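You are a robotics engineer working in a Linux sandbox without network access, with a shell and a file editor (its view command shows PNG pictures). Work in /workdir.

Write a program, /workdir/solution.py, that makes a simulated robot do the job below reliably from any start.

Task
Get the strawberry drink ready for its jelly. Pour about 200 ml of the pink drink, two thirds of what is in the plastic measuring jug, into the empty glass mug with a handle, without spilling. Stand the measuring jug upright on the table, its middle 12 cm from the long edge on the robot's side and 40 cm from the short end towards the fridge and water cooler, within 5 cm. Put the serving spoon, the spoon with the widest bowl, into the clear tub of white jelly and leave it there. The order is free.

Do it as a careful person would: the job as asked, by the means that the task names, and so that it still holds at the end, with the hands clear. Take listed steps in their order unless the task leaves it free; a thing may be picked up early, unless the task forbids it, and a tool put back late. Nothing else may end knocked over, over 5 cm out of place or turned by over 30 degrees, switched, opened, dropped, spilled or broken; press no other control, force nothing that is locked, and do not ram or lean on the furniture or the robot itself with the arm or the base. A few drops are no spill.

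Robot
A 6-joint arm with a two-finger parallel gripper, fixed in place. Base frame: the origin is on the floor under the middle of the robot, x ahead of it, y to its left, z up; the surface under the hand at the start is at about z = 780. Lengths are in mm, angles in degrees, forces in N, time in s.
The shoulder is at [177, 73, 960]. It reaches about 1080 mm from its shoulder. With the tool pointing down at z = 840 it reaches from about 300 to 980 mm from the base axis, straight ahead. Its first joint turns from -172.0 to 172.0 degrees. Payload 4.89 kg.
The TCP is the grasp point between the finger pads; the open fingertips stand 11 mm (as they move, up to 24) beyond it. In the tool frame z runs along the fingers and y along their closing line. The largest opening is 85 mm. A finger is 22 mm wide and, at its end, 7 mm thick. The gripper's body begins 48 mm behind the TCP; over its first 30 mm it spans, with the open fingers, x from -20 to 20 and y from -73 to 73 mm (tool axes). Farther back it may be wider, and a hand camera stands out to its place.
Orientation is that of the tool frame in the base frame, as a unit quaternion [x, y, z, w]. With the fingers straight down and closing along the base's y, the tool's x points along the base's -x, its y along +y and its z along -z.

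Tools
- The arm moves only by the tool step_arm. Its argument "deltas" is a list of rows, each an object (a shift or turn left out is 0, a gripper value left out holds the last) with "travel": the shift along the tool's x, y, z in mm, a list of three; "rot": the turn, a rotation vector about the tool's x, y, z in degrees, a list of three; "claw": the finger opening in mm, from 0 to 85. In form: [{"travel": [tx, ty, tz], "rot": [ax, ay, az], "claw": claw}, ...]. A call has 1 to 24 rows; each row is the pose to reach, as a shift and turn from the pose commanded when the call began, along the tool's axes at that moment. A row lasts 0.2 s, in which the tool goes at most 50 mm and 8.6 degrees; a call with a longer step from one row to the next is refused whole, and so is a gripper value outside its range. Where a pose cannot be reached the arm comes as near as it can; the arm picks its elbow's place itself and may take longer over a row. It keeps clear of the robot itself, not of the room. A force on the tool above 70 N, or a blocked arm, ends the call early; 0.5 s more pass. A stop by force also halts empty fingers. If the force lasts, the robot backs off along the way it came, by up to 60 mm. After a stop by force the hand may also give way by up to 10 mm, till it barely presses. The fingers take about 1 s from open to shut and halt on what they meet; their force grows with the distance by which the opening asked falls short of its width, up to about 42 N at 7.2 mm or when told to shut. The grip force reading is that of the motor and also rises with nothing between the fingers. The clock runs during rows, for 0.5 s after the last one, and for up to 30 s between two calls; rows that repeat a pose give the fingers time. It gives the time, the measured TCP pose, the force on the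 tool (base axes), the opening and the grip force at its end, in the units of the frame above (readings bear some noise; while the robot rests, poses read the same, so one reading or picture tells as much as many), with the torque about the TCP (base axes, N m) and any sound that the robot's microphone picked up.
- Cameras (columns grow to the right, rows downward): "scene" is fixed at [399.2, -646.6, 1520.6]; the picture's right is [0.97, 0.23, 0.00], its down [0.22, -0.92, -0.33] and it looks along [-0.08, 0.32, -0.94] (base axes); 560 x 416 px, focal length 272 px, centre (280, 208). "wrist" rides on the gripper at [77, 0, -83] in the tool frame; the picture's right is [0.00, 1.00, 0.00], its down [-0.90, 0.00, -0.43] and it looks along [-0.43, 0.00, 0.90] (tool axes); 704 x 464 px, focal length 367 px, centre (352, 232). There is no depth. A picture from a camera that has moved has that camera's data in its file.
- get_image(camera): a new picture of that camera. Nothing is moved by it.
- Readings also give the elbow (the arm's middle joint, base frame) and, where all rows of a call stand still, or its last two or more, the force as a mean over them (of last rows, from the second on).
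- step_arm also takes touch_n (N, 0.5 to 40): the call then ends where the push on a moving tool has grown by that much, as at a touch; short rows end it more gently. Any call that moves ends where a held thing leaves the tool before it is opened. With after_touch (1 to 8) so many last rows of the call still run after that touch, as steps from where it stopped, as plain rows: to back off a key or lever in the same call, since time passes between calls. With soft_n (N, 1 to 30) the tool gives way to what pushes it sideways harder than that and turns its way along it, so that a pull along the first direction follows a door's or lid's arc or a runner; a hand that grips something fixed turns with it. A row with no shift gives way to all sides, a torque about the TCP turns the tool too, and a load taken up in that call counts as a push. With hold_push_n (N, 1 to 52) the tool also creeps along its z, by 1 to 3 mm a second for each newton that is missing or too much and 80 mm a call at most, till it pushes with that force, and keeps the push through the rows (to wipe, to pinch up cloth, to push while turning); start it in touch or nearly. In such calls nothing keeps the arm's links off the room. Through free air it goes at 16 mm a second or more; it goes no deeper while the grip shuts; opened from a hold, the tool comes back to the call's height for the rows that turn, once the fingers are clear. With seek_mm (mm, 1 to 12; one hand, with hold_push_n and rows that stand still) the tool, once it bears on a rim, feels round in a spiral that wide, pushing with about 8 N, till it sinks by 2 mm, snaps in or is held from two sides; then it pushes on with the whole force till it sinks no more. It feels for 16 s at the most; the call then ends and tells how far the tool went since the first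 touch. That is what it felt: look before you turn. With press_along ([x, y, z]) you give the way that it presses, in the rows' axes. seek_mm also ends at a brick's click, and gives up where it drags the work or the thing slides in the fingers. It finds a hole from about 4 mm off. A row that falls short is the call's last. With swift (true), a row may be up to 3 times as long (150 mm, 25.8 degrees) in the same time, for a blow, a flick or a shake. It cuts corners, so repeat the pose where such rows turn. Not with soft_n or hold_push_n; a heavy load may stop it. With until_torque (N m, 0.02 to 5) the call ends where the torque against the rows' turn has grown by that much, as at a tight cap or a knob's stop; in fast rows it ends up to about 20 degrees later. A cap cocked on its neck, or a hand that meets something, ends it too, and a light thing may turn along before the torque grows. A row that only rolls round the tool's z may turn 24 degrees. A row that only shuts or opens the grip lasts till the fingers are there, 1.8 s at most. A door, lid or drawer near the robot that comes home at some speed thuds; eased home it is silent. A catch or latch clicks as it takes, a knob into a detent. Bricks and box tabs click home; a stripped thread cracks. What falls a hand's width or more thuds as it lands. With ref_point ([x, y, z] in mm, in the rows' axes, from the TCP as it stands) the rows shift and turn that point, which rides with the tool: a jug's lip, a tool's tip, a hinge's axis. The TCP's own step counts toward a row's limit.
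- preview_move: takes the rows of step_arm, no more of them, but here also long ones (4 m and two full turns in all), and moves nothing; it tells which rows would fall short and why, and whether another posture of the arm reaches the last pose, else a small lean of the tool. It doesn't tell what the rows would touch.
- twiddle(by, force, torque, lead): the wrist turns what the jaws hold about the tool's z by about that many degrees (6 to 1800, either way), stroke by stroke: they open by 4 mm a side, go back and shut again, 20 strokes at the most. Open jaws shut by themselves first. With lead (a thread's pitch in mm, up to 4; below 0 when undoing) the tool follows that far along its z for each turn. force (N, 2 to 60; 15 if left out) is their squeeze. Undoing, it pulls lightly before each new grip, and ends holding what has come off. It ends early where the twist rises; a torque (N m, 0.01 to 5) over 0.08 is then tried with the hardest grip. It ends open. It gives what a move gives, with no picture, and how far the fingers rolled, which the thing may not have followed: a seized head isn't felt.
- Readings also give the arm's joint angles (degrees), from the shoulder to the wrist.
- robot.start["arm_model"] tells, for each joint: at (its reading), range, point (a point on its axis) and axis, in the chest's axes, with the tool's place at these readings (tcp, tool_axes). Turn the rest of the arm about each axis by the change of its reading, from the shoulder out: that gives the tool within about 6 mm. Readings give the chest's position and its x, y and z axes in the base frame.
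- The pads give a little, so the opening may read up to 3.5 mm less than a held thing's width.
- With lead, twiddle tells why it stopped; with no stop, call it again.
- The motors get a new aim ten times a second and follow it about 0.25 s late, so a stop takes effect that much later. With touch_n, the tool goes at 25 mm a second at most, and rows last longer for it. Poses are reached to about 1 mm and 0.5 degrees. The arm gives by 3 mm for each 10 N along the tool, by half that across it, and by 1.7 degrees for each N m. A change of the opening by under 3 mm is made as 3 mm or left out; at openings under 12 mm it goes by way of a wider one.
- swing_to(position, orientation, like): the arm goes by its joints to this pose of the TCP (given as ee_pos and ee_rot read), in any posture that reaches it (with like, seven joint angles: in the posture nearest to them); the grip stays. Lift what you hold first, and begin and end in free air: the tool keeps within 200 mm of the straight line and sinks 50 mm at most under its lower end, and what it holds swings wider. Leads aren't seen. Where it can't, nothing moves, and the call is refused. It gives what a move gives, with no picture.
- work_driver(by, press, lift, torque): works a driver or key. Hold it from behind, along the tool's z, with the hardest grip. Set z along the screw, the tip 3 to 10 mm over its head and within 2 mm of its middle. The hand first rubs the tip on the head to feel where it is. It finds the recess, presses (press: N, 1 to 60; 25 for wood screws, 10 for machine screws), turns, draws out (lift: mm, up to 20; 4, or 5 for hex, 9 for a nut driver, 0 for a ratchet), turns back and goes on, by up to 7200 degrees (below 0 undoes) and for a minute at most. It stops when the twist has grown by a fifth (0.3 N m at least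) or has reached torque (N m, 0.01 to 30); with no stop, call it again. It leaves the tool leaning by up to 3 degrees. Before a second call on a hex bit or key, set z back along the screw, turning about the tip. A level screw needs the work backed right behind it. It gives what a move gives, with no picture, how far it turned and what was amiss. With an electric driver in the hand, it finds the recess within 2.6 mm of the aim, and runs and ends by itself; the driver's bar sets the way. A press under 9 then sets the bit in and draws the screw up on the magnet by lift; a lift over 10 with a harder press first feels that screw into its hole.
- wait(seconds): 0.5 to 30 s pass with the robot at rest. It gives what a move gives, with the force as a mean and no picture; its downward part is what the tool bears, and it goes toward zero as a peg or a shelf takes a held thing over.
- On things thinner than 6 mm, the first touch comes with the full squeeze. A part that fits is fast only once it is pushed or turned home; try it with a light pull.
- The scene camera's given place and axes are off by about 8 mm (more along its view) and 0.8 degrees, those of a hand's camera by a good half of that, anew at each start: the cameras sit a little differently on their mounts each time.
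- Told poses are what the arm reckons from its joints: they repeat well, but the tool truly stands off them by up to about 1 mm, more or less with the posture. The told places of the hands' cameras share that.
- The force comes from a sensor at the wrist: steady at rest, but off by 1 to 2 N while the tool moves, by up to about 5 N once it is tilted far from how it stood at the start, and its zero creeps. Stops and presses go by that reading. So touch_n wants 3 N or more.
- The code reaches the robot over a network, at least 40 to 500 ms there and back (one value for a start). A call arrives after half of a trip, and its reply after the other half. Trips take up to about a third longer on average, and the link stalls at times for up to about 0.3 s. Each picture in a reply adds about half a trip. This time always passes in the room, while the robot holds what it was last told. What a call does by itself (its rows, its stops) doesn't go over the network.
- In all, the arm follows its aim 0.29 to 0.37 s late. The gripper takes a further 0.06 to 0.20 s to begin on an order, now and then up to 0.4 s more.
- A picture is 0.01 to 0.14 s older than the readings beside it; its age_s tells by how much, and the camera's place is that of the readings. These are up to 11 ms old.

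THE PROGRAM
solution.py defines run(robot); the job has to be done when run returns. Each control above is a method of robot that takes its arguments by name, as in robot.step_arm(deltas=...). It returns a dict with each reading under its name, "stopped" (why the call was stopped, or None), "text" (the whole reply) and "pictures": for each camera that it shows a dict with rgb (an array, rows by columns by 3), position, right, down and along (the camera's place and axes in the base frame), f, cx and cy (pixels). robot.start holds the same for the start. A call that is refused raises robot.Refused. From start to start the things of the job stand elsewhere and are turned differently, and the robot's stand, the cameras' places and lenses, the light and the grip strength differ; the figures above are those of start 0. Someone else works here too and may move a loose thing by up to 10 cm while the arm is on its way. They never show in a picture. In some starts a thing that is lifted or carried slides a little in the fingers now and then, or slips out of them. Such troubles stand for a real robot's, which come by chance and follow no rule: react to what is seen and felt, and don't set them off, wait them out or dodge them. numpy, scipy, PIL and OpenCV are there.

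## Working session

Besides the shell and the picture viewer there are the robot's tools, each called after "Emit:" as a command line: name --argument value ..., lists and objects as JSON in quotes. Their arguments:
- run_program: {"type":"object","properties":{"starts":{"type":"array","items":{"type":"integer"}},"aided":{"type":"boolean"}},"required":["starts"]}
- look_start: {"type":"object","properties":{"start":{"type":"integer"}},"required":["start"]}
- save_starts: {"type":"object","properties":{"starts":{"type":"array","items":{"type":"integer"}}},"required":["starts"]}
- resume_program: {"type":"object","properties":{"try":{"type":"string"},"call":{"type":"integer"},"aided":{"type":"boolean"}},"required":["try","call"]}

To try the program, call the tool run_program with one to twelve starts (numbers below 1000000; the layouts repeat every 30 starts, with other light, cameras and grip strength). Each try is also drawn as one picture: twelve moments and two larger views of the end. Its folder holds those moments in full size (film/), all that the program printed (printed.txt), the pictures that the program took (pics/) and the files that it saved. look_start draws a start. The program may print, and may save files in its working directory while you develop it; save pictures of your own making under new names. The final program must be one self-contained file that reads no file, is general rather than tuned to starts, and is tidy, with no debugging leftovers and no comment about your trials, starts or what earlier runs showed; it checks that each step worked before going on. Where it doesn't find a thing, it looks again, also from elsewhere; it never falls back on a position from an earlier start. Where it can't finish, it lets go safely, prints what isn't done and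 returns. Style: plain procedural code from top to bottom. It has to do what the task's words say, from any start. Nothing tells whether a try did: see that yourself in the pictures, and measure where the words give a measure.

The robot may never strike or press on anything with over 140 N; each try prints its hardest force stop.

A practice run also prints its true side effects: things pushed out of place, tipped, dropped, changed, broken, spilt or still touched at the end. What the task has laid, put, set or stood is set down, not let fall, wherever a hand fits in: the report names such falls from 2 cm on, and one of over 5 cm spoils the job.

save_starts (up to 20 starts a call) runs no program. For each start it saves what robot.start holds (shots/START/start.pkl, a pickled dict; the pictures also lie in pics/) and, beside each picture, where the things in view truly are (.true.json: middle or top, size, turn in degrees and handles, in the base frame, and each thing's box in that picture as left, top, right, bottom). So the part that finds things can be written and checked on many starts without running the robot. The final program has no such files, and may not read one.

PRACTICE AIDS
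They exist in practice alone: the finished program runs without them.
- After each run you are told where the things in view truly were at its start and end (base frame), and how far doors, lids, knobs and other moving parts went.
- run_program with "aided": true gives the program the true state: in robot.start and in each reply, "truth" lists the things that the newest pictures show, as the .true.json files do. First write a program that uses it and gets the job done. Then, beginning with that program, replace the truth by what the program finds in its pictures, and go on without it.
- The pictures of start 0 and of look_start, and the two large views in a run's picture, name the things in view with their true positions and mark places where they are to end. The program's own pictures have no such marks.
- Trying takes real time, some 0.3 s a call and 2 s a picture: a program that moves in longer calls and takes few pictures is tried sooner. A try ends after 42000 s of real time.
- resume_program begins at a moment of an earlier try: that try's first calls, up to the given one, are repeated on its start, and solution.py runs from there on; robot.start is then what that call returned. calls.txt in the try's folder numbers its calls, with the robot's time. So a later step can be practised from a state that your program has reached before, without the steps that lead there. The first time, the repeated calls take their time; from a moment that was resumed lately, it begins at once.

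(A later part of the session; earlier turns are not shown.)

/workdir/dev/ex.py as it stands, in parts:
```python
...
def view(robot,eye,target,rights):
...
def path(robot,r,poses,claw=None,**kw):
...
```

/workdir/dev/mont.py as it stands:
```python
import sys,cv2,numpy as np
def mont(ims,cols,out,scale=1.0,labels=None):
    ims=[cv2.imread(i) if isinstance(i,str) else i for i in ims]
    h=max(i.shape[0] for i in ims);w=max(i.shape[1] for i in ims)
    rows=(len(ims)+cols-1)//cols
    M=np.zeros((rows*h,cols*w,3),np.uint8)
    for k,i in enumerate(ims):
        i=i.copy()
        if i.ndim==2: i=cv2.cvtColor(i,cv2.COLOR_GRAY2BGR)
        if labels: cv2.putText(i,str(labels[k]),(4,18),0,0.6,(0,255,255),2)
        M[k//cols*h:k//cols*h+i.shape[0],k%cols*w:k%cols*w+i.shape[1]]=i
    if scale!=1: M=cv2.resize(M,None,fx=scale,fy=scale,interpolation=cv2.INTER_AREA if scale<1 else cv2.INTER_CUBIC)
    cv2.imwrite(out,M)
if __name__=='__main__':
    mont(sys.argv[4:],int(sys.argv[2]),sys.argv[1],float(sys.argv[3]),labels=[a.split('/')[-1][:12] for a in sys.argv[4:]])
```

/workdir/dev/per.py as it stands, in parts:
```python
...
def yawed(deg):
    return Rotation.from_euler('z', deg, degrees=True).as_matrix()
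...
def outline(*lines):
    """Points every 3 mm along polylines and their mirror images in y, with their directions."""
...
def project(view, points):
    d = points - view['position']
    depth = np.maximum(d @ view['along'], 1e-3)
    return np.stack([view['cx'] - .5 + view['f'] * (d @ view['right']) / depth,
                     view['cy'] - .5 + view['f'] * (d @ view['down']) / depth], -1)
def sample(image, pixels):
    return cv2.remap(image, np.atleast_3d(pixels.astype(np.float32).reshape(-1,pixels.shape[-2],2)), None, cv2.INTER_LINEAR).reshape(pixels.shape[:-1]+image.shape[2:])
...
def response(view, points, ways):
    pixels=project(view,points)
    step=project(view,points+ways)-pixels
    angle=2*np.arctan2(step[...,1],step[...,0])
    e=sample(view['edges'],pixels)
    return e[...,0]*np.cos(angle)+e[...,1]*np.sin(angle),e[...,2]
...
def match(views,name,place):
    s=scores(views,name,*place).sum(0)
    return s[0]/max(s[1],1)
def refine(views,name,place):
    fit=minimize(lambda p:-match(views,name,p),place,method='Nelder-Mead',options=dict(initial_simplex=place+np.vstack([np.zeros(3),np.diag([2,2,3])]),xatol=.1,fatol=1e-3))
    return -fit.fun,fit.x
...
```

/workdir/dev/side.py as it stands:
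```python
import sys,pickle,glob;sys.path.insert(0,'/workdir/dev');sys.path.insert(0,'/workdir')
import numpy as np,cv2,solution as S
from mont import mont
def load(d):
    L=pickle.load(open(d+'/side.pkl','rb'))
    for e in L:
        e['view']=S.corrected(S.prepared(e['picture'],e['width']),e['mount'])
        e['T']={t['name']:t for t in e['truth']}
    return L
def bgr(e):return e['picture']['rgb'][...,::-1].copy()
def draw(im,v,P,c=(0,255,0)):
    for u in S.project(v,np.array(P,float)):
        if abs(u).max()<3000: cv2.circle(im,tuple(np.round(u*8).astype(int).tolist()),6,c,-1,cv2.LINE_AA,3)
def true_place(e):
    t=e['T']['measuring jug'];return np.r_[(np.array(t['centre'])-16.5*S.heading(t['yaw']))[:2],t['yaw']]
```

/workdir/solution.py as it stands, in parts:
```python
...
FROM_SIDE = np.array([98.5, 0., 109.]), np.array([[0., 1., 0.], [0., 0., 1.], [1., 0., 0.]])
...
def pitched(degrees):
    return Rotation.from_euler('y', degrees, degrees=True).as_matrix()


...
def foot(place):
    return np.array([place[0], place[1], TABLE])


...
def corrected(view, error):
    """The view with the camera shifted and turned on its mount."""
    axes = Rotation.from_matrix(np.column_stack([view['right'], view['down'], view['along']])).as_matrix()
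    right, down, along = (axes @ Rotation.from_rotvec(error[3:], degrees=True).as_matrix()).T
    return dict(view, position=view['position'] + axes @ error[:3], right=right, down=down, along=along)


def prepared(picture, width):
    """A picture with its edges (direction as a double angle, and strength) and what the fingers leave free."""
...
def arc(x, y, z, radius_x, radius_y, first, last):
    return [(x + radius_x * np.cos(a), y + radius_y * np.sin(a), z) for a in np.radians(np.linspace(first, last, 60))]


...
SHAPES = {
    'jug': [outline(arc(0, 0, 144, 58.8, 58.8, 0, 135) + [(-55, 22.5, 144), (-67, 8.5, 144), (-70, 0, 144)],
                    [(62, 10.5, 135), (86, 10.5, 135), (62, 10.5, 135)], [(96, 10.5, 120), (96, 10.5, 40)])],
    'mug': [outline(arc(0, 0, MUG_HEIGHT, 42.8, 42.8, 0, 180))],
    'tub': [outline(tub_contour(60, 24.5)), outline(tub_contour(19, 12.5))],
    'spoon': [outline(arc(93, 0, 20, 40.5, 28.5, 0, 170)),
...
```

```bash
cd /workdir && cat > /tmp/a.py <<'E'
import sys;sys.path.insert(0,'/workdir/dev')
from side import *
L=load('runs/030_start0')
for i,e in enumerate(L): print(i,e['by'],e['held'],round(e['width'],1),e['pose'][0].round(0),list(e['T']))
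ims=[bgr(e) for e in L]
rows=[np.hstack([cv2.resize(im,None,fx=.6,fy=.6,interpolation=cv2.INTER_AREA) for im in (ims+[ims[0]*0]*3)[i:i+3]]) for i in range(0,len(ims),3)]
cv2.imwrite('view/a.png',np.vstack(rows))
E
python3 /tmp/a.py; cat runs/030_start0/printed.txt | tail -30
```

```text
0 look_from_side False 85.3 [ 623. -146.  995.] ['measuring jug', 'glass mug', 'table front strip', 'serving spoon', 'clear plastic tub', 'milk powder sachet']
1 hook_jug False 24.8 [ 569. -211.  888.] ['measuring jug', 'glass mug', 'table front strip', 'serving spoon', 'clear plastic tub', 'milk powder sachet']
2 hook_jug False 24.8 [ 588. -245.  889.] ['measuring jug', 'glass mug', 'table front strip', 'serving spoon', 'clear plastic tub', 'coconut jelly', 'milk powder sachet']
3 hook_jug True 10.5 [ 617. -298.  889.] ['measuring jug', 'glass mug', 'table front strip', 'serving spoon', 'clear plastic tub', 'coconut jelly', 'milk powder sachet', 'milk powder sachet tear strip']
4 hook_jug True 10.5 [ 617. -297.  914.] ['measuring jug', 'glass mug', 'table front strip', 'serving spoon', 'clear plastic tub', 'coconut jelly', 'milk powder sachet', 'milk powder sachet tear strip']
5 pour True 10.7 [ 561. -283. 1069.] ['measuring jug', 'glass mug', 'table front strip', 'serving spoon', 'clear plastic tub']
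6 pour True 10.5 [ 385. -558. 1070.] ['measuring jug', 'glass mug', 'table front strip', 'serving spoon', 'clear plastic tub', 'artificial flower bunch', 'woven flower basket', 'coconut jelly']
7 pour True 10.5 [ 431. -534. 1082.] ['measuring jug', 'glass mug', 'table front strip', 'serving spoon', 'clear plastic tub', 'artificial flower bunch', 'coconut jelly', 'woven flower basket']
8 pour True 10.5 [ 385. -558. 1071.] ['measuring jug', 'glass mug', 'table front strip', 'serving spoon', 'clear plastic tub', 'artificial flower bunch', 'woven flower basket', 'coconut jelly']
9 pour True 10.5 [ 535. -455. 1069.] ['measuring jug', 'glass mug', 'table front strip', 'serving spoon', 'clear plastic tub', 'coconut jelly', 'artificial flower bunch']
10 look_from_side False 85.3 [ 623. -146.  995.] ['measuring jug', 'glass mug', 'table front strip', 'serving spoon', 'clear plastic tub', 'milk powder sachet']
DEBUG goal [ 692.8 -254.3 -134.8] mount [-1.66, -2.07, -4.68, -0.2, -0.58, 0.19]
DEBUG seen mug 0.56 [ 5.164e+02 -4.880e+02 -4.000e-01] n=2 t=34.0
DEBUG seen jug 0.74 [ 716.7 -301.6  197.2] n=2 t=41.4
DEBUG seen jug 0.77 [ 718.2 -301.9  196.7] n=1 t=46.8
DEBUG seen jug 0.76 [ 703.9 -249.8 -150.5] n=2 t=70.9
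DEBUG seen mug 0.56 [ 516.  -488.5   -1.5] n=2 t=77.3
DEBUG seen jug 0.62 [ 703.2 -249.1 -150.6] n=1 t=86.2
DEBUG side 100 (np.float64(0.5294821459031377), array([ 700.61864863, -250.4593388 , -146.86114705])) [ 703.18695131 -249.11093163 -150.59821695]
DEBUG side 60 (np.float64(0.5361171156711297), array([ 705.9577256 , -249.83865223, -149.57400664])) [ 703.18695131 -249.11093163 -150.59821695]
DEBUG hold 10.5 42.2
DEBUG hold 10.7 42.0
DEBUG seen mug 0.49 [ 513.6 -484.9    3.9] n=1 t=103.1
DEBUG hold 10.5 42.0
DEBUG pour to 71.32666666666667 30
DEBUG hold 10.5 41.5
DEBUG hold 10.5 41.7
DEBUG hold 10.5 41.5
DEBUG seen jug 0.60 [ 703.6 -249.6 -150. ] n=1 t=149.5
DEBUG seen jug 0.74 [ 704.7 -250.2 -150.7] n=2 t=162.6
DEBUG pink 0.7737107 0.14887118
True
```

View /workdir/view/a.png

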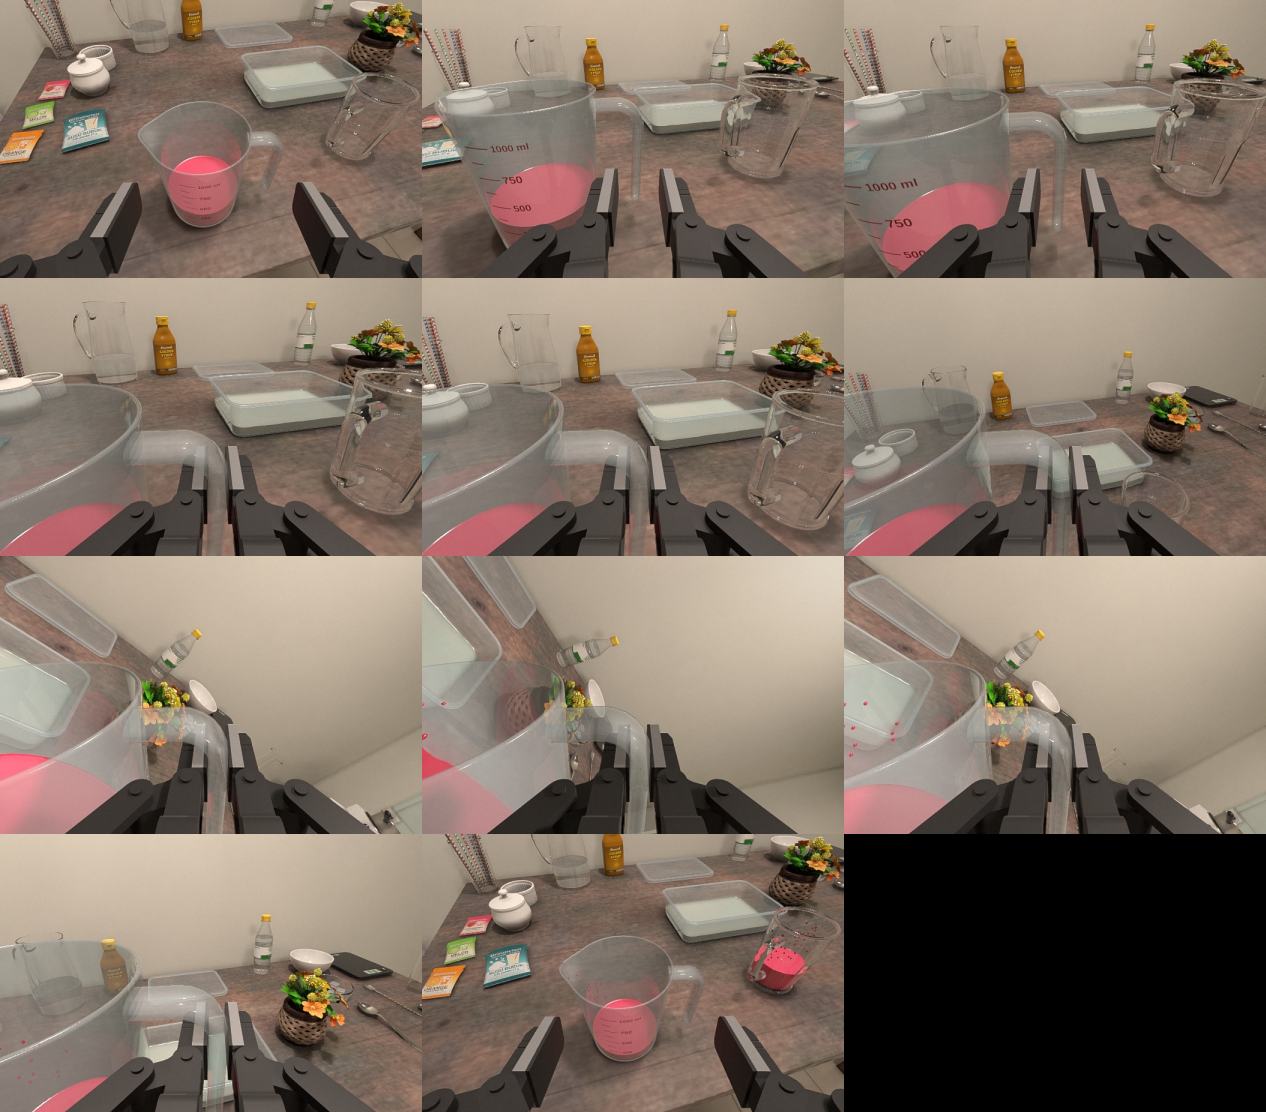

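```bash
cd /workdir && cat > /tmp/g.py <<'E'
import sys;sys.path.insert(0,'/workdir/dev')
from side import *
from scipy.optimize import minimize
R0=float(sys.argv[1]) if len(sys.argv)>1 else 48.4
def ring(place,z,first,last,dr=0):
    r=R0+.055*z+dr
    return S.foot(place)+np.array(S.arc(0,0,z,r,r,first,last))@S.yawed(place[2]).T
def step(view,place,z0,z,first,last,d=1.0):
    a,b=(S.sample(view['light'],S.project(view,ring(place,z,first,last,dr)+z0*S.UP))@[1,-1,0] for dr in (-d,d))
    return np.mean(a-b)
def fit(view,place):
    hs=np.arange(6,70,.5)
    h=hs[np.argmax([step(view,place,0,h,30,150,2) for h in hs])]
    def cost(p,d):
        pl=np.r_[p[:2],place[2]]
        return -(step(view,pl,p[2],p[3],-10,190,d)+step(view,pl,p[2],3,215,325,d))
    p=np.r_[place[:2],0,h]
    for d in (2.5,1.):
        f=minimize(cost,p,args=(d,),method='Nelder-Mead',options={'initial_simplex':p+np.vstack([np.zeros(4),np.eye(4)*1.5]),'xatol':.03,'fatol':1e-4})
        p=f.x
    return h,p,-f.fun
def vol(h):
    z=np.linspace(3,h,50);return np.trapz(np.pi*(R0+.055*z)**2,z)/1000
crops=[]
for s in (0,1,2,15):
    for e in load(f'runs/030_start{s}'):
        if e['by']!='look_from_side':continue
        v=e['view'];_,place=S.refine([v],'jug',true_place(e))
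        h,p,f=fit(v,place)
        print(s,round(h,1),round(vol(h)),'|',(p[:2]-true_place(e)[:2]).round(1),p[2:].round(1),round(vol(p[3])),round(f,2))
        im=cv2.resize(bgr(e),None,fx=3,fy=3,interpolation=cv2.INTER_CUBIC)
        pl=np.r_[p[:2],place[2]]
        for P in (ring(pl,p[3],0,360),ring(pl,3,190,350)):
            for u in S.project(v,P+p[2]*S.UP): cv2.circle(im,tuple(np.round(((u+.5)*3-.5)*8).astype(int).tolist()),6,(0,255,0),-1,cv2.LINE_AA,3)
        c=(S.project(v,S.foot(pl)+20*S.UP)*3).astype(int)
        crops.append(im[c[1]-220:c[1]+200,c[0]-200:c[0]+200])
cv2.imwrite('view/a.png',np.vstack([np.hstack(crops[0::2]),np.hstack(crops[1::2])]))
E
python3 /tmp/g.py 2>&1 | grep -v Warn
```

```text
  z=np.linspace(3,h,50);return np.trapz(np.pi*(R0+.055*z)**2,z)/1000
0 45.0 326 | [-2.6  0.8] [ 4.7 38.5] 274 0.32
0 21.0 136 | [-1.4 -0.2] [ 3.1 17.1] 106 0.3
1 44.0 318 | [-5.5  0.5] [ 5.2 38.4] 273 0.3
1 18.5 117 | [-4.8 -0.2] [ 1.9 16.4] 101 0.31
2 42.5 306 | [-1.3 -1.4] [ 2.2 40.8] 292 0.33
2 19.0 121 | [-0.4 -0.7] [ 1.3 17.5] 109 0.34
15 45.0 326 | [-2.3  0.1] [ 3.3 39.1] 279 0.26
15 22.0 144 | [-2.   0.1] [ 3. 20.] 128 0.3
```

View /workdir/view/a.png

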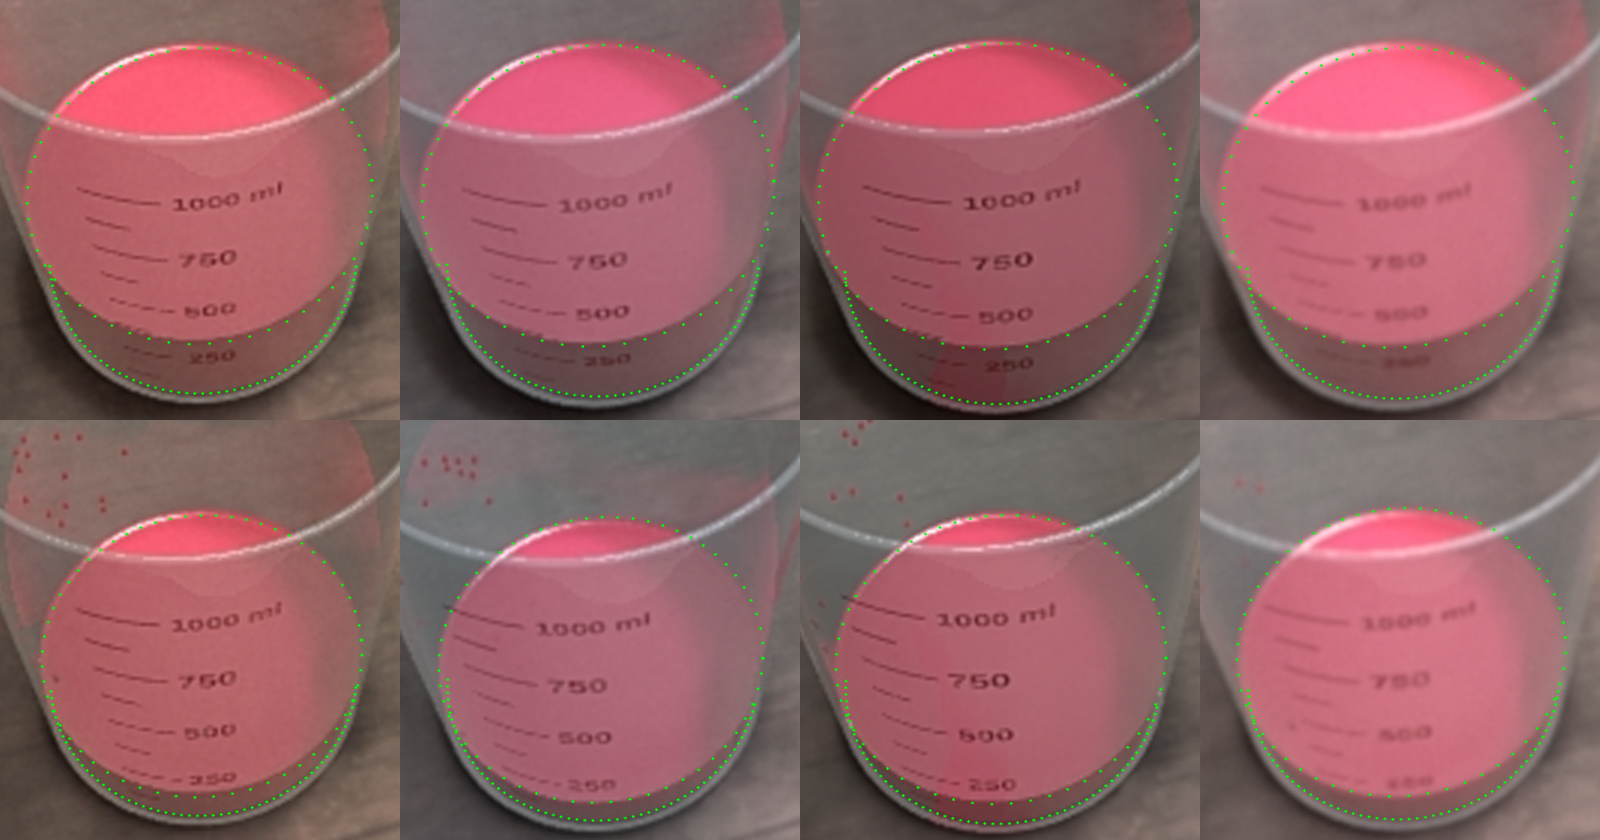

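```bash
cd /workdir && ls runs/*/side.pkl; cat > /tmp/h.py <<'E'
import sys;sys.path.insert(0,'/workdir/dev')
from side import *
from scipy.optimize import minimize
from scipy.spatial.transform import Rotation as Ro
L=load('runs/030_start2')
print(L[6]['T']['measuring jug'])
RIM=S.outline(S.arc(0,0,144,58.8,58.8,0,135))
BAR=S.outline([(62, 10.5, 135), (80, 10.5, 135)])
def score(e,p,parts):
    pos,rot=e['pose']
    R=rot@S.FROM_SIDE[1].T@Ro.from_rotvec([p[0],p[1],0],degrees=True).as_matrix()
    out=[]
    for P,W in parts:
        pts=(P-S.FROM_SIDE[0]+[0,0,p[2]])@R.T+pos
        r,f=S.response(e['view'],pts,W@R.T)
        out.append(r.sum()/max(f.sum(),10))
    return np.mean(out)
import itertools
crops=[]
for s in (0,1,2,15):
    for i,e in enumerate(load(f'runs/030_start{s}')):
        if not e['held']:continue
        parts=[RIM,BAR]
        best=max(itertools.product(np.arange(-8,9,2.),np.arange(-8,9,1.),np.arange(-12,7,2.)),key=lambda p:score(e,p,parts))
        f=minimize(lambda p:-score(e,p,parts),best,method='Nelder-Mead',options={'initial_simplex':np.array(best)+np.vstack([np.zeros(3),np.eye(3)]),'xatol':.05,'fatol':1e-4})
        t=e['T']['measuring jug']
        pos,rot=e['pose'];R=rot@S.FROM_SIDE[1].T
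        print(s,i,round(score(e,[0,0,0],parts),2),f.x.round(1),round(-f.fun,2),'| true c',((np.array(t['centre'])-pos)@R+S.FROM_SIDE[0]).round(1),{k:t[k] for k in t if 'tilt' in k or 'up' in k},round(np.degrees(np.arccos(min(1,R[2,2]))),1))
E
python3 /tmp/h.py
```

```text
runs/030_start0/side.pkl
runs/030_start1/side.pkl
runs/030_start15/side.pkl
runs/030_start2/side.pkl
{'name': 'measuring jug', 'centre': [286.0, -426.0, 986.0], 'size': [173.0, 120.0, 145.0], 'yaw': -151.0, 'tilt': 50, 'foot_top_z': [873.0, 1100.0], 'handles': [[245.0, -449.0, 1052.0]]}
0 3 0.56 [ 3.8  2.3 -0.1] 0.63 | true c [16.9 -0.1 72.4] {'tilt': 0} 0.3
0 4 0.61 [0.4 0.5 0.2] 0.66 | true c [17.7 -0.1 72.2] {'tilt': 0} 0.1
0 5 0.66 [-0.5  0.  -0. ] 0.68 | true c [18.2 -0.5 71.6] {'tilt': 0} 0.2
0 6 0.27 [ 4.  -2.3  3.3] 0.62 | true c [17.9  0.1 72.7] {'tilt': 48} 47.9
0 7 0.02 [1.7 1.8 1.8] 0.46 | true c [17.6  0.3 73.5] {'tilt': 71} 71.6
0 8 0.21 [0.5 1.  1.6] 0.64 | true c [17.8  0.6 73.4] {'tilt': 48} 47.9
0 9 0.49 [-0.4  0.9  0.4] 0.72 | true c [17.4 -0.1 73.7] {'tilt': 0} 0.1
1 3 0.36 [ 4.4 -0.9  2. ] 0.54 | true c [16.7  2.  73.2] {'tilt': 0} 0.4
1 4 0.43 [ 2.8 -3.7  1.9] 0.6 | true c [17.9  2.6 70.4] {'tilt': 2} 0.2
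1 5 0.56 [-0.9 -0.6 -0.2] 0.71 | true c [18.1  1.  71.1] {'tilt': 3} 0.0
1 6 0.47 [ 4.9 -2.9  2.4] 0.76 | true c [19.2 -3.7 74.7] {'tilt': 50} 47.5
1 7 0.27 [ 4.6 -1.9  2.1] 0.6 | true c [19.1 -3.6 75.1] {'tilt': 73} 71.2
1 8 0.4 [ 6.  -3.6  3.3] 0.75 | true c [18.8 -3.4 74.8] {'tilt': 50} 48.0
1 9 0.53 [ 7.6 -5.4  3.5] 0.7 | true c [18.4 -3.5 74.2] {'tilt': 4} 0.2
2 3 0.39 [ 3.7 -1.   2.2] 0.63 | true c [16.9 -1.3 72.6] {'tilt': 0} 0.3
2 4 0.42 [ 1.7 -3.5  1.7] 0.65 | true c [19.1 -2.6 69.8] {'tilt': 3} 0.1
2 5 0.37 [ 1.7 -4.   2. ] 0.74 | true c [19.2 -2.9 69.5] {'tilt': 3} 0.0
2 6 0.64 [ 3.4 -2.3  1.4] 0.77 | true c [17.7 -3.6 71.5] {'tilt': 50} 47.8
2 7 0.16 [ 3.8 -1.7  3. ] 0.56 | true c [16.3 -4.6 74. ] {'tilt': 72} 71.5
2 8 0.36 [ 4.6 -2.6  2.8] 0.78 | true c [17.  -3.7 74.3] {'tilt': 48} 47.9
2 9 0.24 [ 9.6 -5.4  4.4] 0.73 | true c [19.2 -5.2 73. ] {'tilt': 5} 0.3
15 3 0.4 [ 4.2 -0.4  1.8] 0.65 | true c [18.3  0.8 72.5] {'tilt': 0} 0.2
15 4 0.51 [ 3.9 -3.5  3.3] 0.62 | true c [19.1  1.2 71.5] {'tilt': 1} 0.2
15 5 0.62 [ 4.2 -4.6  3.9] 0.71 | true c [18.7  1.7 70.9] {'tilt': 1} 0.2
15 6 0.5 [ 1.6 -1.2  2.1] 0.65 | true c [18.6  1.2 71.4] {'tilt': 49} 47.9
15 7 0.07 [ 3.5 -1.7  3.7] 0.51 | true c [17.6  0.3 72.7] {'tilt': 71} 71.3
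15 8 0.21 [ 3.4 -1.6  3.4] 0.65 | true c [17.6  1.1 73. ] {'tilt': 48} 48.2
15 9 0.66 [-0.5  0.8  0.5] 0.74 | true c [17.9  0.9 73.6] {'tilt': 0} 0.4
```

```bash
cd /workdir && ls runs/027_start8/pics | tr '\n' ' '; cat runs/027_start8/printed.txt | cut -c1-200 | head -80; python3 dev/mont.py view/a.png 2 1 runs/027_start8/pics/{054,056,096,101}_wrist.png; cat runs/027_start8/pics/054_wrist.json
```

```text
000_scene.json 000_scene.png 000_wrist.json 000_wrist.png 002_wrist.json 002_wrist.png 005_wrist.json 005_wrist.png 008_wrist.json 008_wrist.png 010_wrist.json 010_wrist.png 013_wrist.json 013_wrist.png 015_wrist.json 015_wrist.png 018_wrist.json 018_wrist.png 021_wrist.json 021_wrist.png 023_wrist.json 023_wrist.png 026_wrist.json 026_wrist.png 028_wrist.json 028_wrist.png 031_wrist.json 031_wrist.png 033_wrist.json 033_wrist.png 037_wrist.json 037_wrist.png 049_wrist.json 049_wrist.png 051_wrist.json 051_wrist.png 054_wrist.json 054_wrist.png 056_wrist.json 056_wrist.png 059_wrist.json 059_wrist.png 061_wrist.json 061_wrist.png 064_wrist.json 064_wrist.png 066_wrist.json 066_wrist.png 069_wrist.json 069_wrist.png 072_wrist.json 072_wrist.png 078_wrist.json 078_wrist.png 080_wrist.json 080_wrist.png 083_wrist.json 083_wrist.png 085_wrist.json 085_wrist.png 088_wrist.json 088_wrist.png 090_wrist.json 090_wrist.png 093_wrist.json 093_wrist.png 096_wrist.json 096_wrist.png 098_wrist.json 098_wrist.png 101_wrist.json 101_wrist.png 108_wrist.json 108_wrist.png 111_wrist.json 111_wrist.png 113_wrist.json 113_wrist.png 116_wrist.json 116_wrist.png 119_wrist.json 119_wrist.png 126_wrist.json 126_wrist.png 128_wrist.json 128_wrist.png 131_wrist.json 131_wrist.png 133_wrist.json 133_wrist.png 136_wrist.json 136_wrist.png 143_wrist.json 143_wrist.png 145_wrist.json 145_wrist.png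 148_wrist.json 148_wrist.png 150_wrist.json 150_wrist.png 153_wrist.json 153_wrist.png 159_wrist.json 159_wrist.png 162_wrist.json 162_wrist.png 166_wrist.json 166_wrist.png 170_wrist.json 170_wrist.png 173_wrist.json 173_wrist.png 184_wrist.json 184_wrist.png 187_wrist.json 187_wrist.png 189_wrist.json 189_wrist.png DEBUG goal [ 694.28643094 -184.2192268   135.22206571] (np.float64(0.7117002538705747), np.float64(0.591558593657745)) [ 0.31314576  6.39573651 -7.69914814  0.25119413  0.17874312 -0.48127184]
DEBUG seen mug 0.49 [ 495.  -373.2   -1.5] n=2 t=40.0
DEBUG seen tub 0.83 [ 814.7 -631.9   44.9] n=2 t=49.9
DEBUG seen spoon 0.68 [ 113.1 -679.3  241.6] n=2 t=61.4
DEBUG seen spoon 0.73 [ 114.  -679.7  240.7] n=1 t=67.7
put_spoon_in_tub: stopped in row 8: the held thing left the tool; the commanded pose is now the measured one
DEBUG seen tub 0.83 [ 814.8 -631.7   44.9] n=2 t=91.9
DEBUG seen spoon 0.42 [ 196.2 -565.5  220.2] n=2 t=101.3
DEBUG seen spoon 0.42 [ 196.8 -564.8  220.3] n=2 t=109.3
DEBUG seen spoon 0.35 [ 780.7 -571.8  232.4] n=2 t=118.9
DEBUG seen spoon 0.50 [ 862.6 -738.4   50.3] n=2 t=126.9
DEBUG seen spoon 0.60 [ 215.3 -549.9  224.5] n=2 t=175.9
DEBUG seen spoon 0.51 [ 225.9 -543.9  228.7] n=1 t=180.3
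put_spoon_in_tub: the spoon is not where it was
DEBUG seen tub 0.83 [ 814.9 -631.7   45. ] n=2 t=196.1
DEBUG seen spoon 0.58 [ 215.9 -549.2  224.5] n=2 t=205.0
DEBUG seen spoon 0.53 [ 224.7 -545.2  228.9] n=1 t=209.4
put_spoon_in_tub: the spoon is not where it was
DEBUG seen tub 0.83 [ 815.1 -631.8   44.9] n=2 t=225.2
DEBUG seen spoon 0.58 [ 215.6 -549.5  224.6] n=2 t=234.1
DEBUG seen spoon 0.51 [ 226.2 -543.6  228.7] n=1 t=238.6
put_spoon_in_tub: the spoon is not where it was
DEBUG seen mug 0.47 [ 4.950e+02 -3.735e+02  1.000e-01] n=2 t=253.6
DEBUG seen jug 0.61 [ 639.3 -299.7   26.9] n=2 t=261.7
DEBUG seen jug 0.73 [ 640.  -301.    26.9] n=1 t=267.7
DEBUG hold 0.80 sag 1.5 w 20.4 f 25.1
DEBUG hold 0.55 sag -0.2 w 20.4 f 24.8
DEBUG seen mug 0.47 [ 4.952e+02 -3.729e+02  2.000e-01] n=1 t=284.2
DEBUG mug [ 4.95158809e+02 -3.72897720e+02  1.77231412e-01] [ 4.94986479e+02 -3.73523360e+02  8.70128741e-02] 0.46898153943423015
DEBUG hold 0.60 sag 0.8 w 20.4 f 25.0
DEBUG gauge 306 fall 0.160
DEBUG pour to 72.2466666666667 40
DEBUG hold 0.59 sag 0.7 w 20.4 f 25.3
DEBUG gauge 122 fall 0.103
DEBUG pour to 73.0760393313668 36
DEBUG hold 0.56 sag 0.6 w 20.4 f 25.5
DEBUG gauge 107 fall 0.090
DEBUG seen jug 0.71 [ 704.  -191.3  135.6] n=2 t=341.9
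Not done: the serving spoon was not seen in the tub.
DEBUG pink 0.7352009 0.035000324
{"position": [-0.2, -563.6, 1122.4], "right": [0.7139, 0.7003, 0.002], "down": [0.6315, -0.6449, 0.4305], "along": [0.3027, -0.306, -0.9026], "f": 367.2, "cx": 352.0, "cy": 232.0, "age_s": 0.029}
```

View /workdir/view/a.png

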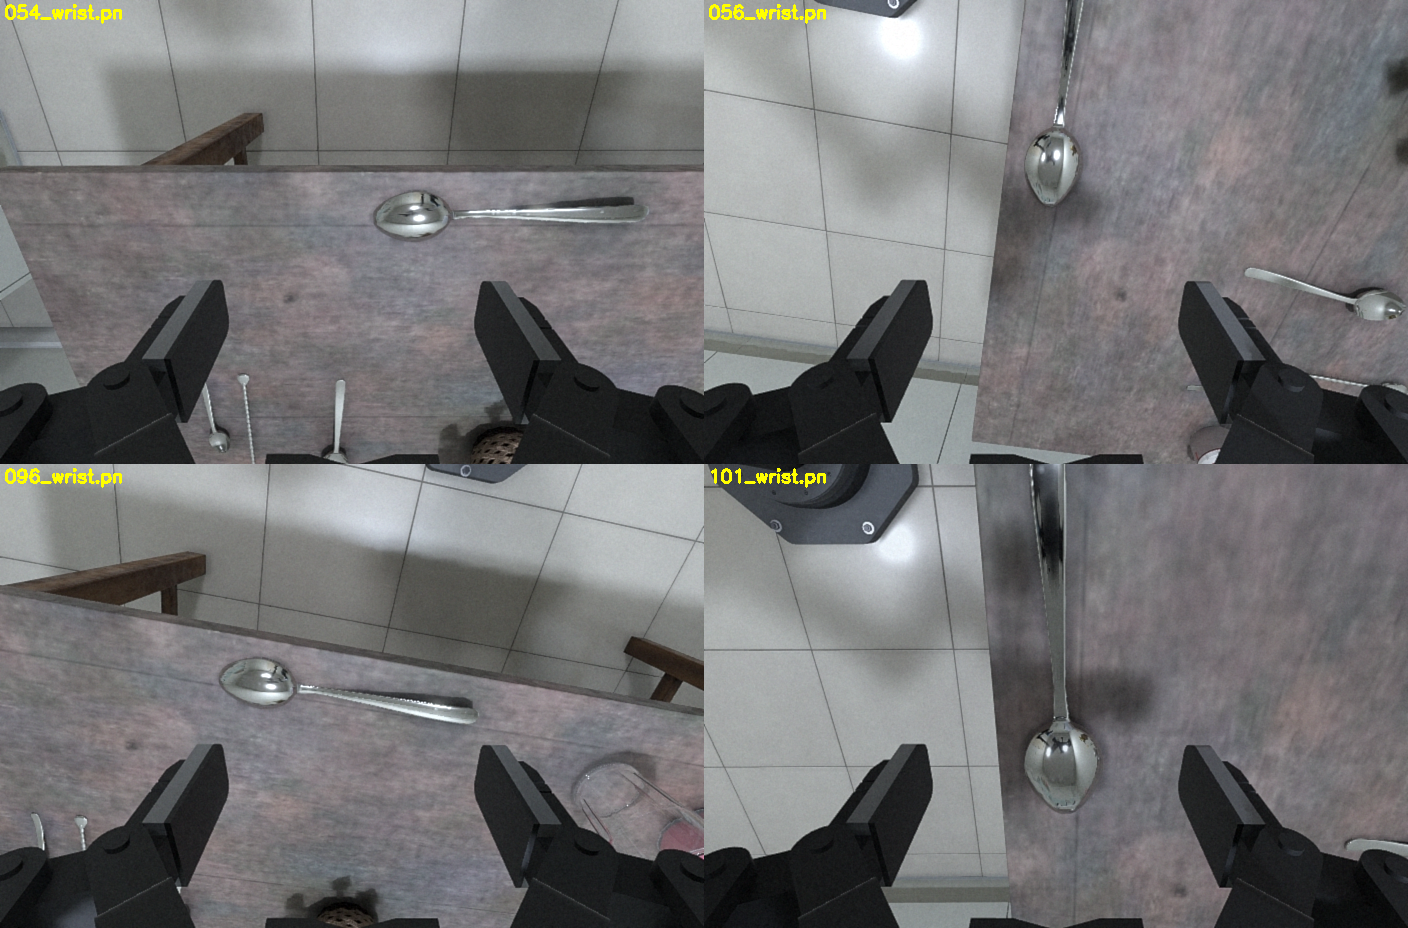

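```bash
cd /workdir && cat > /tmp/u.py <<'E'
import sys,json;sys.path.insert(0,'/workdir/dev')
from side import *
from PIL import Image
from scipy.optimize import minimize
mount=np.array([ 0.31314576,6.39573651,-7.69914814,0.25119413,0.17874312,-0.48127184])
def view(n):
    p=json.load(open(f'runs/027_start8/pics/{n:03d}_wrist.json'));p['rgb']=np.array(Image.open(f'runs/027_start8/pics/{n:03d}_wrist.png').convert('RGB'))
    return S.corrected(S.prepared(p,85),mount),p['rgb']
V={n:view(n) for n in (54,56,96,98,101,116,119)}
views=[v for v,_ in V.values()]
def shape(pitch,z):
    R=S.pitched(pitch)@np.diag([1,-1,-1])
    return [((P-[93,0,20])@R.T+[93,0,z],W@R.T) for P,W in S.SHAPES['spoon']]
def cost(p):
    S.SHAPES['x']=shape(p[3],p[4]);return -S.match(views,'x',p[:3])
best=[]
for x0 in (205,212,219):
  for z in (2,8):
    p=np.array([x0,-549-(219-x0),224.5,0,z])
    f=minimize(cost,p,method='Nelder-Mead',options={'initial_simplex':p+np.vstack([np.zeros(5),np.eye(5)*2])});best.append((f.fun,f.x));print(round(f.fun,3),f.x.round(1))
p=min(best,key=lambda a:a[0])[1];cost(p)
for n in V: print(n,np.round(S.refine([V[n][0]],'x',p[:3])[0],2),S.refine([V[n][0]],'x',p[:3])[1].round(1))
print([ (P[:,0].round(0)[::10],P[:,2].round(0)[::10]) for P,W in S.SHAPES['x']][1])
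ims=[]
for n in (54,56,96,101):
    im=V[n][1][...,::-1].copy()
    for P,W in S.SHAPES['x']: draw(im,V[n][0],P@S.yawed(p[2]).T+S.foot(p))
    ims.append(im)
cv2.imwrite('view/a.png',np.vstack([np.hstack(ims[:2]),np.hstack(ims[2:])]))
E
python3 /tmp/u.py
```

```text
-0.715 [ 2.136e+02 -5.567e+02  2.280e+02  4.000e-01  1.000e-01]
-0.715 [ 2.135e+02 -5.568e+02  2.280e+02  4.000e-01 -1.000e-01]
-0.715 [ 2.135e+02 -5.568e+02  2.280e+02  4.000e-01 -3.000e-01]
-0.715 [ 2.135e+02 -5.567e+02  2.280e+02  5.000e-01  1.000e-01]
-0.715 [ 2.135e+02 -5.567e+02  2.280e+02  5.000e-01  0.000e+00]
-0.715 [ 2.134e+02 -5.569e+02  2.280e+02  6.000e-01 -5.000e-01]
54 0.83 [ 214.  -556.3  228.1]
56 0.57 [ 213.6 -557.5  227.5]
96 0.76 [ 213.4 -557.1  227.9]
98 0.69 [ 213.3 -556.8  228.1]
101 0.65 [ 214.  -556.6  228. ]
116 0.69 [ 213.2 -556.8  228.1]
119 0.66 [ 213.7 -556.7  228.3]
(array([  49.,   19.,  -11.,  -40.,  -70.,  -99., -128.,   28.,   -2.,
        -31.,  -61.,  -91., -120.]), array([ 0.,  2.,  6.,  9., 13., 16., 19.,  1.,  5.,  8., 12., 15., 18.]))
```

```bash
cd /workdir && ls shots | tr '\n' ' '; python3 - <<'E'
import json,glob
for s in (0,1,2):
    T=json.load(open(glob.glob(f'shots/{s}/pics/*scene*.true.json')[0])) if glob.glob(f'shots/{s}/pics/*scene*.true.json') else None
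    if T is None: print(glob.glob(f'shots/{s}/*'),glob.glob(f'shots/{s}/*/*'));continue
    T=T if isinstance(T,list) else T.get('things',T)
    for t in T: print(s,t['name'],t.get('centre') or t.get('top'),t.get('size'),t.get('yaw'))
E
cat dev/ds.py; ls runs/025_start30; cat runs/025_start30/printed.txt | head -20
```

```text
0 1 10 11 12 13 14 15 16 17 18 19 2 3 4 5 6 7 8 9 0 measuring jug [700.0, -307.0, 852.0] [173.0, 120.0, 145.0] -163.0
0 glass mug [525.0, -467.0, 846.0] [137.0, 88.0, 132.0] 59.0
0 table front strip [442.0, -513.0, 780.0] [1120.0, 240.0] -135.0
0 serving spoon [170.0, -806.0, 791.0] [268.0, 57.0, 21.0] 74.0
0 clear plastic tub [666.0, -644.0, 812.0] [251.0, 178.0, 64.0] 43.0
1 measuring jug [684.0, -205.0, 852.0] [173.0, 120.0, 145.0] 123.0
1 glass mug [510.0, -283.0, 846.0] [137.0, 88.0, 132.0] -34.0
1 table front strip [442.0, -442.0, 780.0] [1120.0, 240.0] -135.0
1 serving spoon [301.0, -564.0, 791.0] [268.0, 57.0, 21.0] 112.0
1 clear plastic tub [624.0, -552.0, 812.0] [251.0, 178.0, 64.0] -74.0
2 measuring jug [719.0, -114.0, 852.0] [173.0, 120.0, 145.0] 51.0
2 glass mug [410.0, -359.0, 846.0] [137.0, 88.0, 132.0] 44.0
2 table front strip [442.0, -442.0, 780.0] [1120.0, 240.0] -135.0
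2 serving spoon [440.0, -608.0, 791.0] [268.0, 57.0, 21.0] 55.0
2 clear plastic tub [715.0, -612.0, 812.0] [251.0, 178.0, 64.0] 38.0
from cal import *
import pickle,time,os
def loadrun(d):
    log,T=pickle.load(open(d+'/data.pkl','rb'))
    ps=[]
    for tag,p,po,t in log:
        q={k:(np.array(v,float) if isinstance(v,(list,tuple)) else v) for k,v in p.items()};q['tag']=tag;q['pose']=po;ps.append(q)
    return ps,T
RUNS=sorted(glob.glob('/workdir/runs/025_*'))
def at(T,n):
    t=T[n];c=np.array(t['centre'])-{'measuring jug':16.5,'glass mug':24}.get(n,0)*hv(t['yaw']);c[2]=780;return c,t['yaw']
def calibrated(d):
    ps,T=loadrun(d);x=np.load(d+'/x.npy');return [corr(p,x) for p in ps],T
if __name__=='__main__':
  for d in RUNS:
    ps,T=loadrun(d)
    t=time.time();M=matches(ps[:5]);a=solve(ps[:5],M);t1=time.time()-t
    M2=matches(ps);b=solve(ps,M2);c=solve(ps,M2,9)
    np.save(d+'/x.npy',b[0])
    print(d[-2:],len(M),np.round(a[0],2),np.round(a[1:],2),round(t1,1),'|',len(M2),np.round(b[0],2),np.round(b[2],2),np.round(c[0][6:],2))
calls.txt
data.pkl
film
film.png
pics
printed.txt
solution.py
x.npy
```

```bash
cd /workdir && python3 - <<'E'
import json,glob,numpy as np
for s in range(20):
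    T=json.load(open(glob.glob(f'shots/{s}/pics/*scene*.true.json')[0]))
    T=T if isinstance(T,list) else T.get('things',T)
    print(s,[(t['name'].split()[-1],[int(x) for x in (t.get('centre') or t.get('top'))[:2]],int(t['yaw'])) for t in T])
E
cat dev/evalper.py | head -50; python3 dev/mont.py view/a.png 2 1 runs/027_start8/pics/0{02,05,08,10,13,15}_wrist.png
```

```text
0 [('jug', [700, -307], -163), ('mug', [525, -467], 59), ('strip', [442, -513], -135), ('spoon', [170, -806], 74), ('tub', [666, -644], 43)]
1 [('jug', [684, -205], 123), ('mug', [510, -283], -34), ('strip', [442, -442], -135), ('spoon', [301, -564], 112), ('tub', [624, -552], -74)]
2 [('jug', [719, -114], 51), ('mug', [410, -359], 44), ('strip', [442, -442], -135), ('spoon', [440, -608], 55), ('tub', [715, -612], 38)]
3 [('jug', [663, -115], -70), ('mug', [399, -482], -173), ('strip', [371, -442], -135), ('spoon', [151, -632], -136), ('tub', [626, -604], 149)]
4 [('jug', [698, -282], 44), ('mug', [480, -394], 57), ('strip', [442, -442], -135), ('spoon', [248, -578], -124), ('tub', [778, -545], 30)]
5 [('jug', [670, -297], -90), ('mug', [435, -395], 146), ('strip', [371, -442], -135), ('spoon', [45, -778], 5), ('tub', [631, -637], -59)]
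6 [('jug', [674, -240], -170), ('mug', [500, -423], -122), ('strip', [407, -477], -135), ('spoon', [64, -774], -155), ('tub', [599, -646], -35)]
7 [('jug', [655, -146], 20), ('mug', [382, -485], -64), ('strip', [407, -477], -135), ('spoon', [69, -825], 5), ('tub', [703, -603], -68)]
8 [('jug', [651, -293], 27), ('mug', [502, -394], -61), ('strip', [442, -442], -135), ('spoon', [112, -679], -119), ('tub', [814, -632], 45)]
9 [('jug', [629, -171], -13), ('mug', [412, -508], -126), ('strip', [371, -442], -135), ('spoon', [103, -798], 62), ('tub', [634, -620], 96)]
10 [('jug', [519, -362], -19), ('mug', [328, -448], -116), ('strip', [407, -477], -135), ('spoon', [63, -829], 175), ('tub', [672, -540], 52)]
11 [('jug', [751, -182], 143), ('mug', [463, -497], 146), ('strip', [407, -477], -135), ('spoon', [144, -638], -150), ('tub', [748, -690], -138)]
12 [('jug', [615, -139], 101), ('mug', [478, -470], 64), ('strip', [407, -407], -135), ('spoon', [274, -413], -129), ('tub', [717, -586], 86)]
13 [('jug', [745, -198], 119), ('mug', [519, -445], 19), ('strip', [442, -442], -135), ('spoon', [280, -631], 108), ('tub', [661, -633], -49)]
14 [('jug', [689, -117], 19), ('mug', [457, -514], -62), ('strip', [407, -477], -135), ('spoon', [305, -630], 162), ('tub', [723, -536], 43)]
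15 [('jug', [595, -422], -59), ('mug', [499, -540], -38), ('strip', [407, -477], -135), ('spoon', [177, -689], -100), ('tub', [725, -652], -35)]
16 [('jug', [584, -194], 28), ('mug', [318, -468], -68), ('strip', [371, -442], -135), ('spoon', [103, -676], -76), ('tub', [599, -579], -95)]
17 [('jug', [583, -314], -8), ('mug', [322, -493], -28), ('strip', [371, -513], -135), ('spoon', [47, -747], 39), ('tub', [700, -600], 24)]
18 [('jug', [695, -234], -161), ('mug', [416, -501], 132), ('strip', [407, -477], -135), ('spoon', [159, -728], -70), ('tub', [653, -649], -57)]
19 [('jug', [469, -366], 102), ('mug', [294, -507], -66), ('spoon', [114, -749], -24), ('tub', [703, -626], -130)]
import sys;sys.path.insert(0,'/workdir/dev');sys.path.insert(0,'/workdir')
from ds import *
import solution as S
N={'jug':'measuring jug','mug':'glass mug','tub':'clear plastic tub','spoon':'serving spoon'}
for d in RUNS:
    ps,T=loadrun(d);vs=[dict(S.prepared(p,85),tag=p['tag']) for p in ps]
    x=np.zeros(6)
    for k in range(2):x=x+S.mount_error([S.corrected(v,x) for v in vs[:5]])
    vs=[S.corrected(v,x) for v in vs]
    t=time.time();f=S.table_corner(vs[:5]);g=np.array(T['table front strip']['top'])-360*hv(-135)
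    print(d[-2:],'table',None if f is None else (f[0]+400*f[1]+120*f[2]-g)[:2].round(1),np.round(S.state['debug'],2),round(time.time()-t,1),(x-np.load(d+'/x.npy')).round(1))
    for n in N:
        c,y=at(T,N[n]);t=time.time()
        def rep(C):
            e=[np.linalg.norm(x[:2]-c[:2]) for s,x in C];i=next((k for k in range(len(e)) if e[k]<10),0);s,x=C[i];per_=180 if n=='tub' else 360
            o=max([s for k,(s,x) in enumerate(C) if e[k]>12],default=0)
            return f"{'' if i==0 and e[i]<10 else 'BAD'}{s:.2f}/{o:.2f} {e[i]:.1f} {0 if n=='mug' else (x[2]-y+per_/2)%per_-per_/2:4.1f}"
        out=[rep(S.candidates(vs[:5],n,S.foot(S.PIVOT+600*hv(-45)),600,6))]
        V=[p for p in vs if p['tag']==n]
        for W in [V]+([vs[-1:]] if n=='jug' else [])+([V[:1]] if n=='mug' else []):
            out.append(rep(S.candidates(W,n,c+[30,-40,0],140)))
        print(d[-2:],n.ljust(5),' | '.join(out))
```

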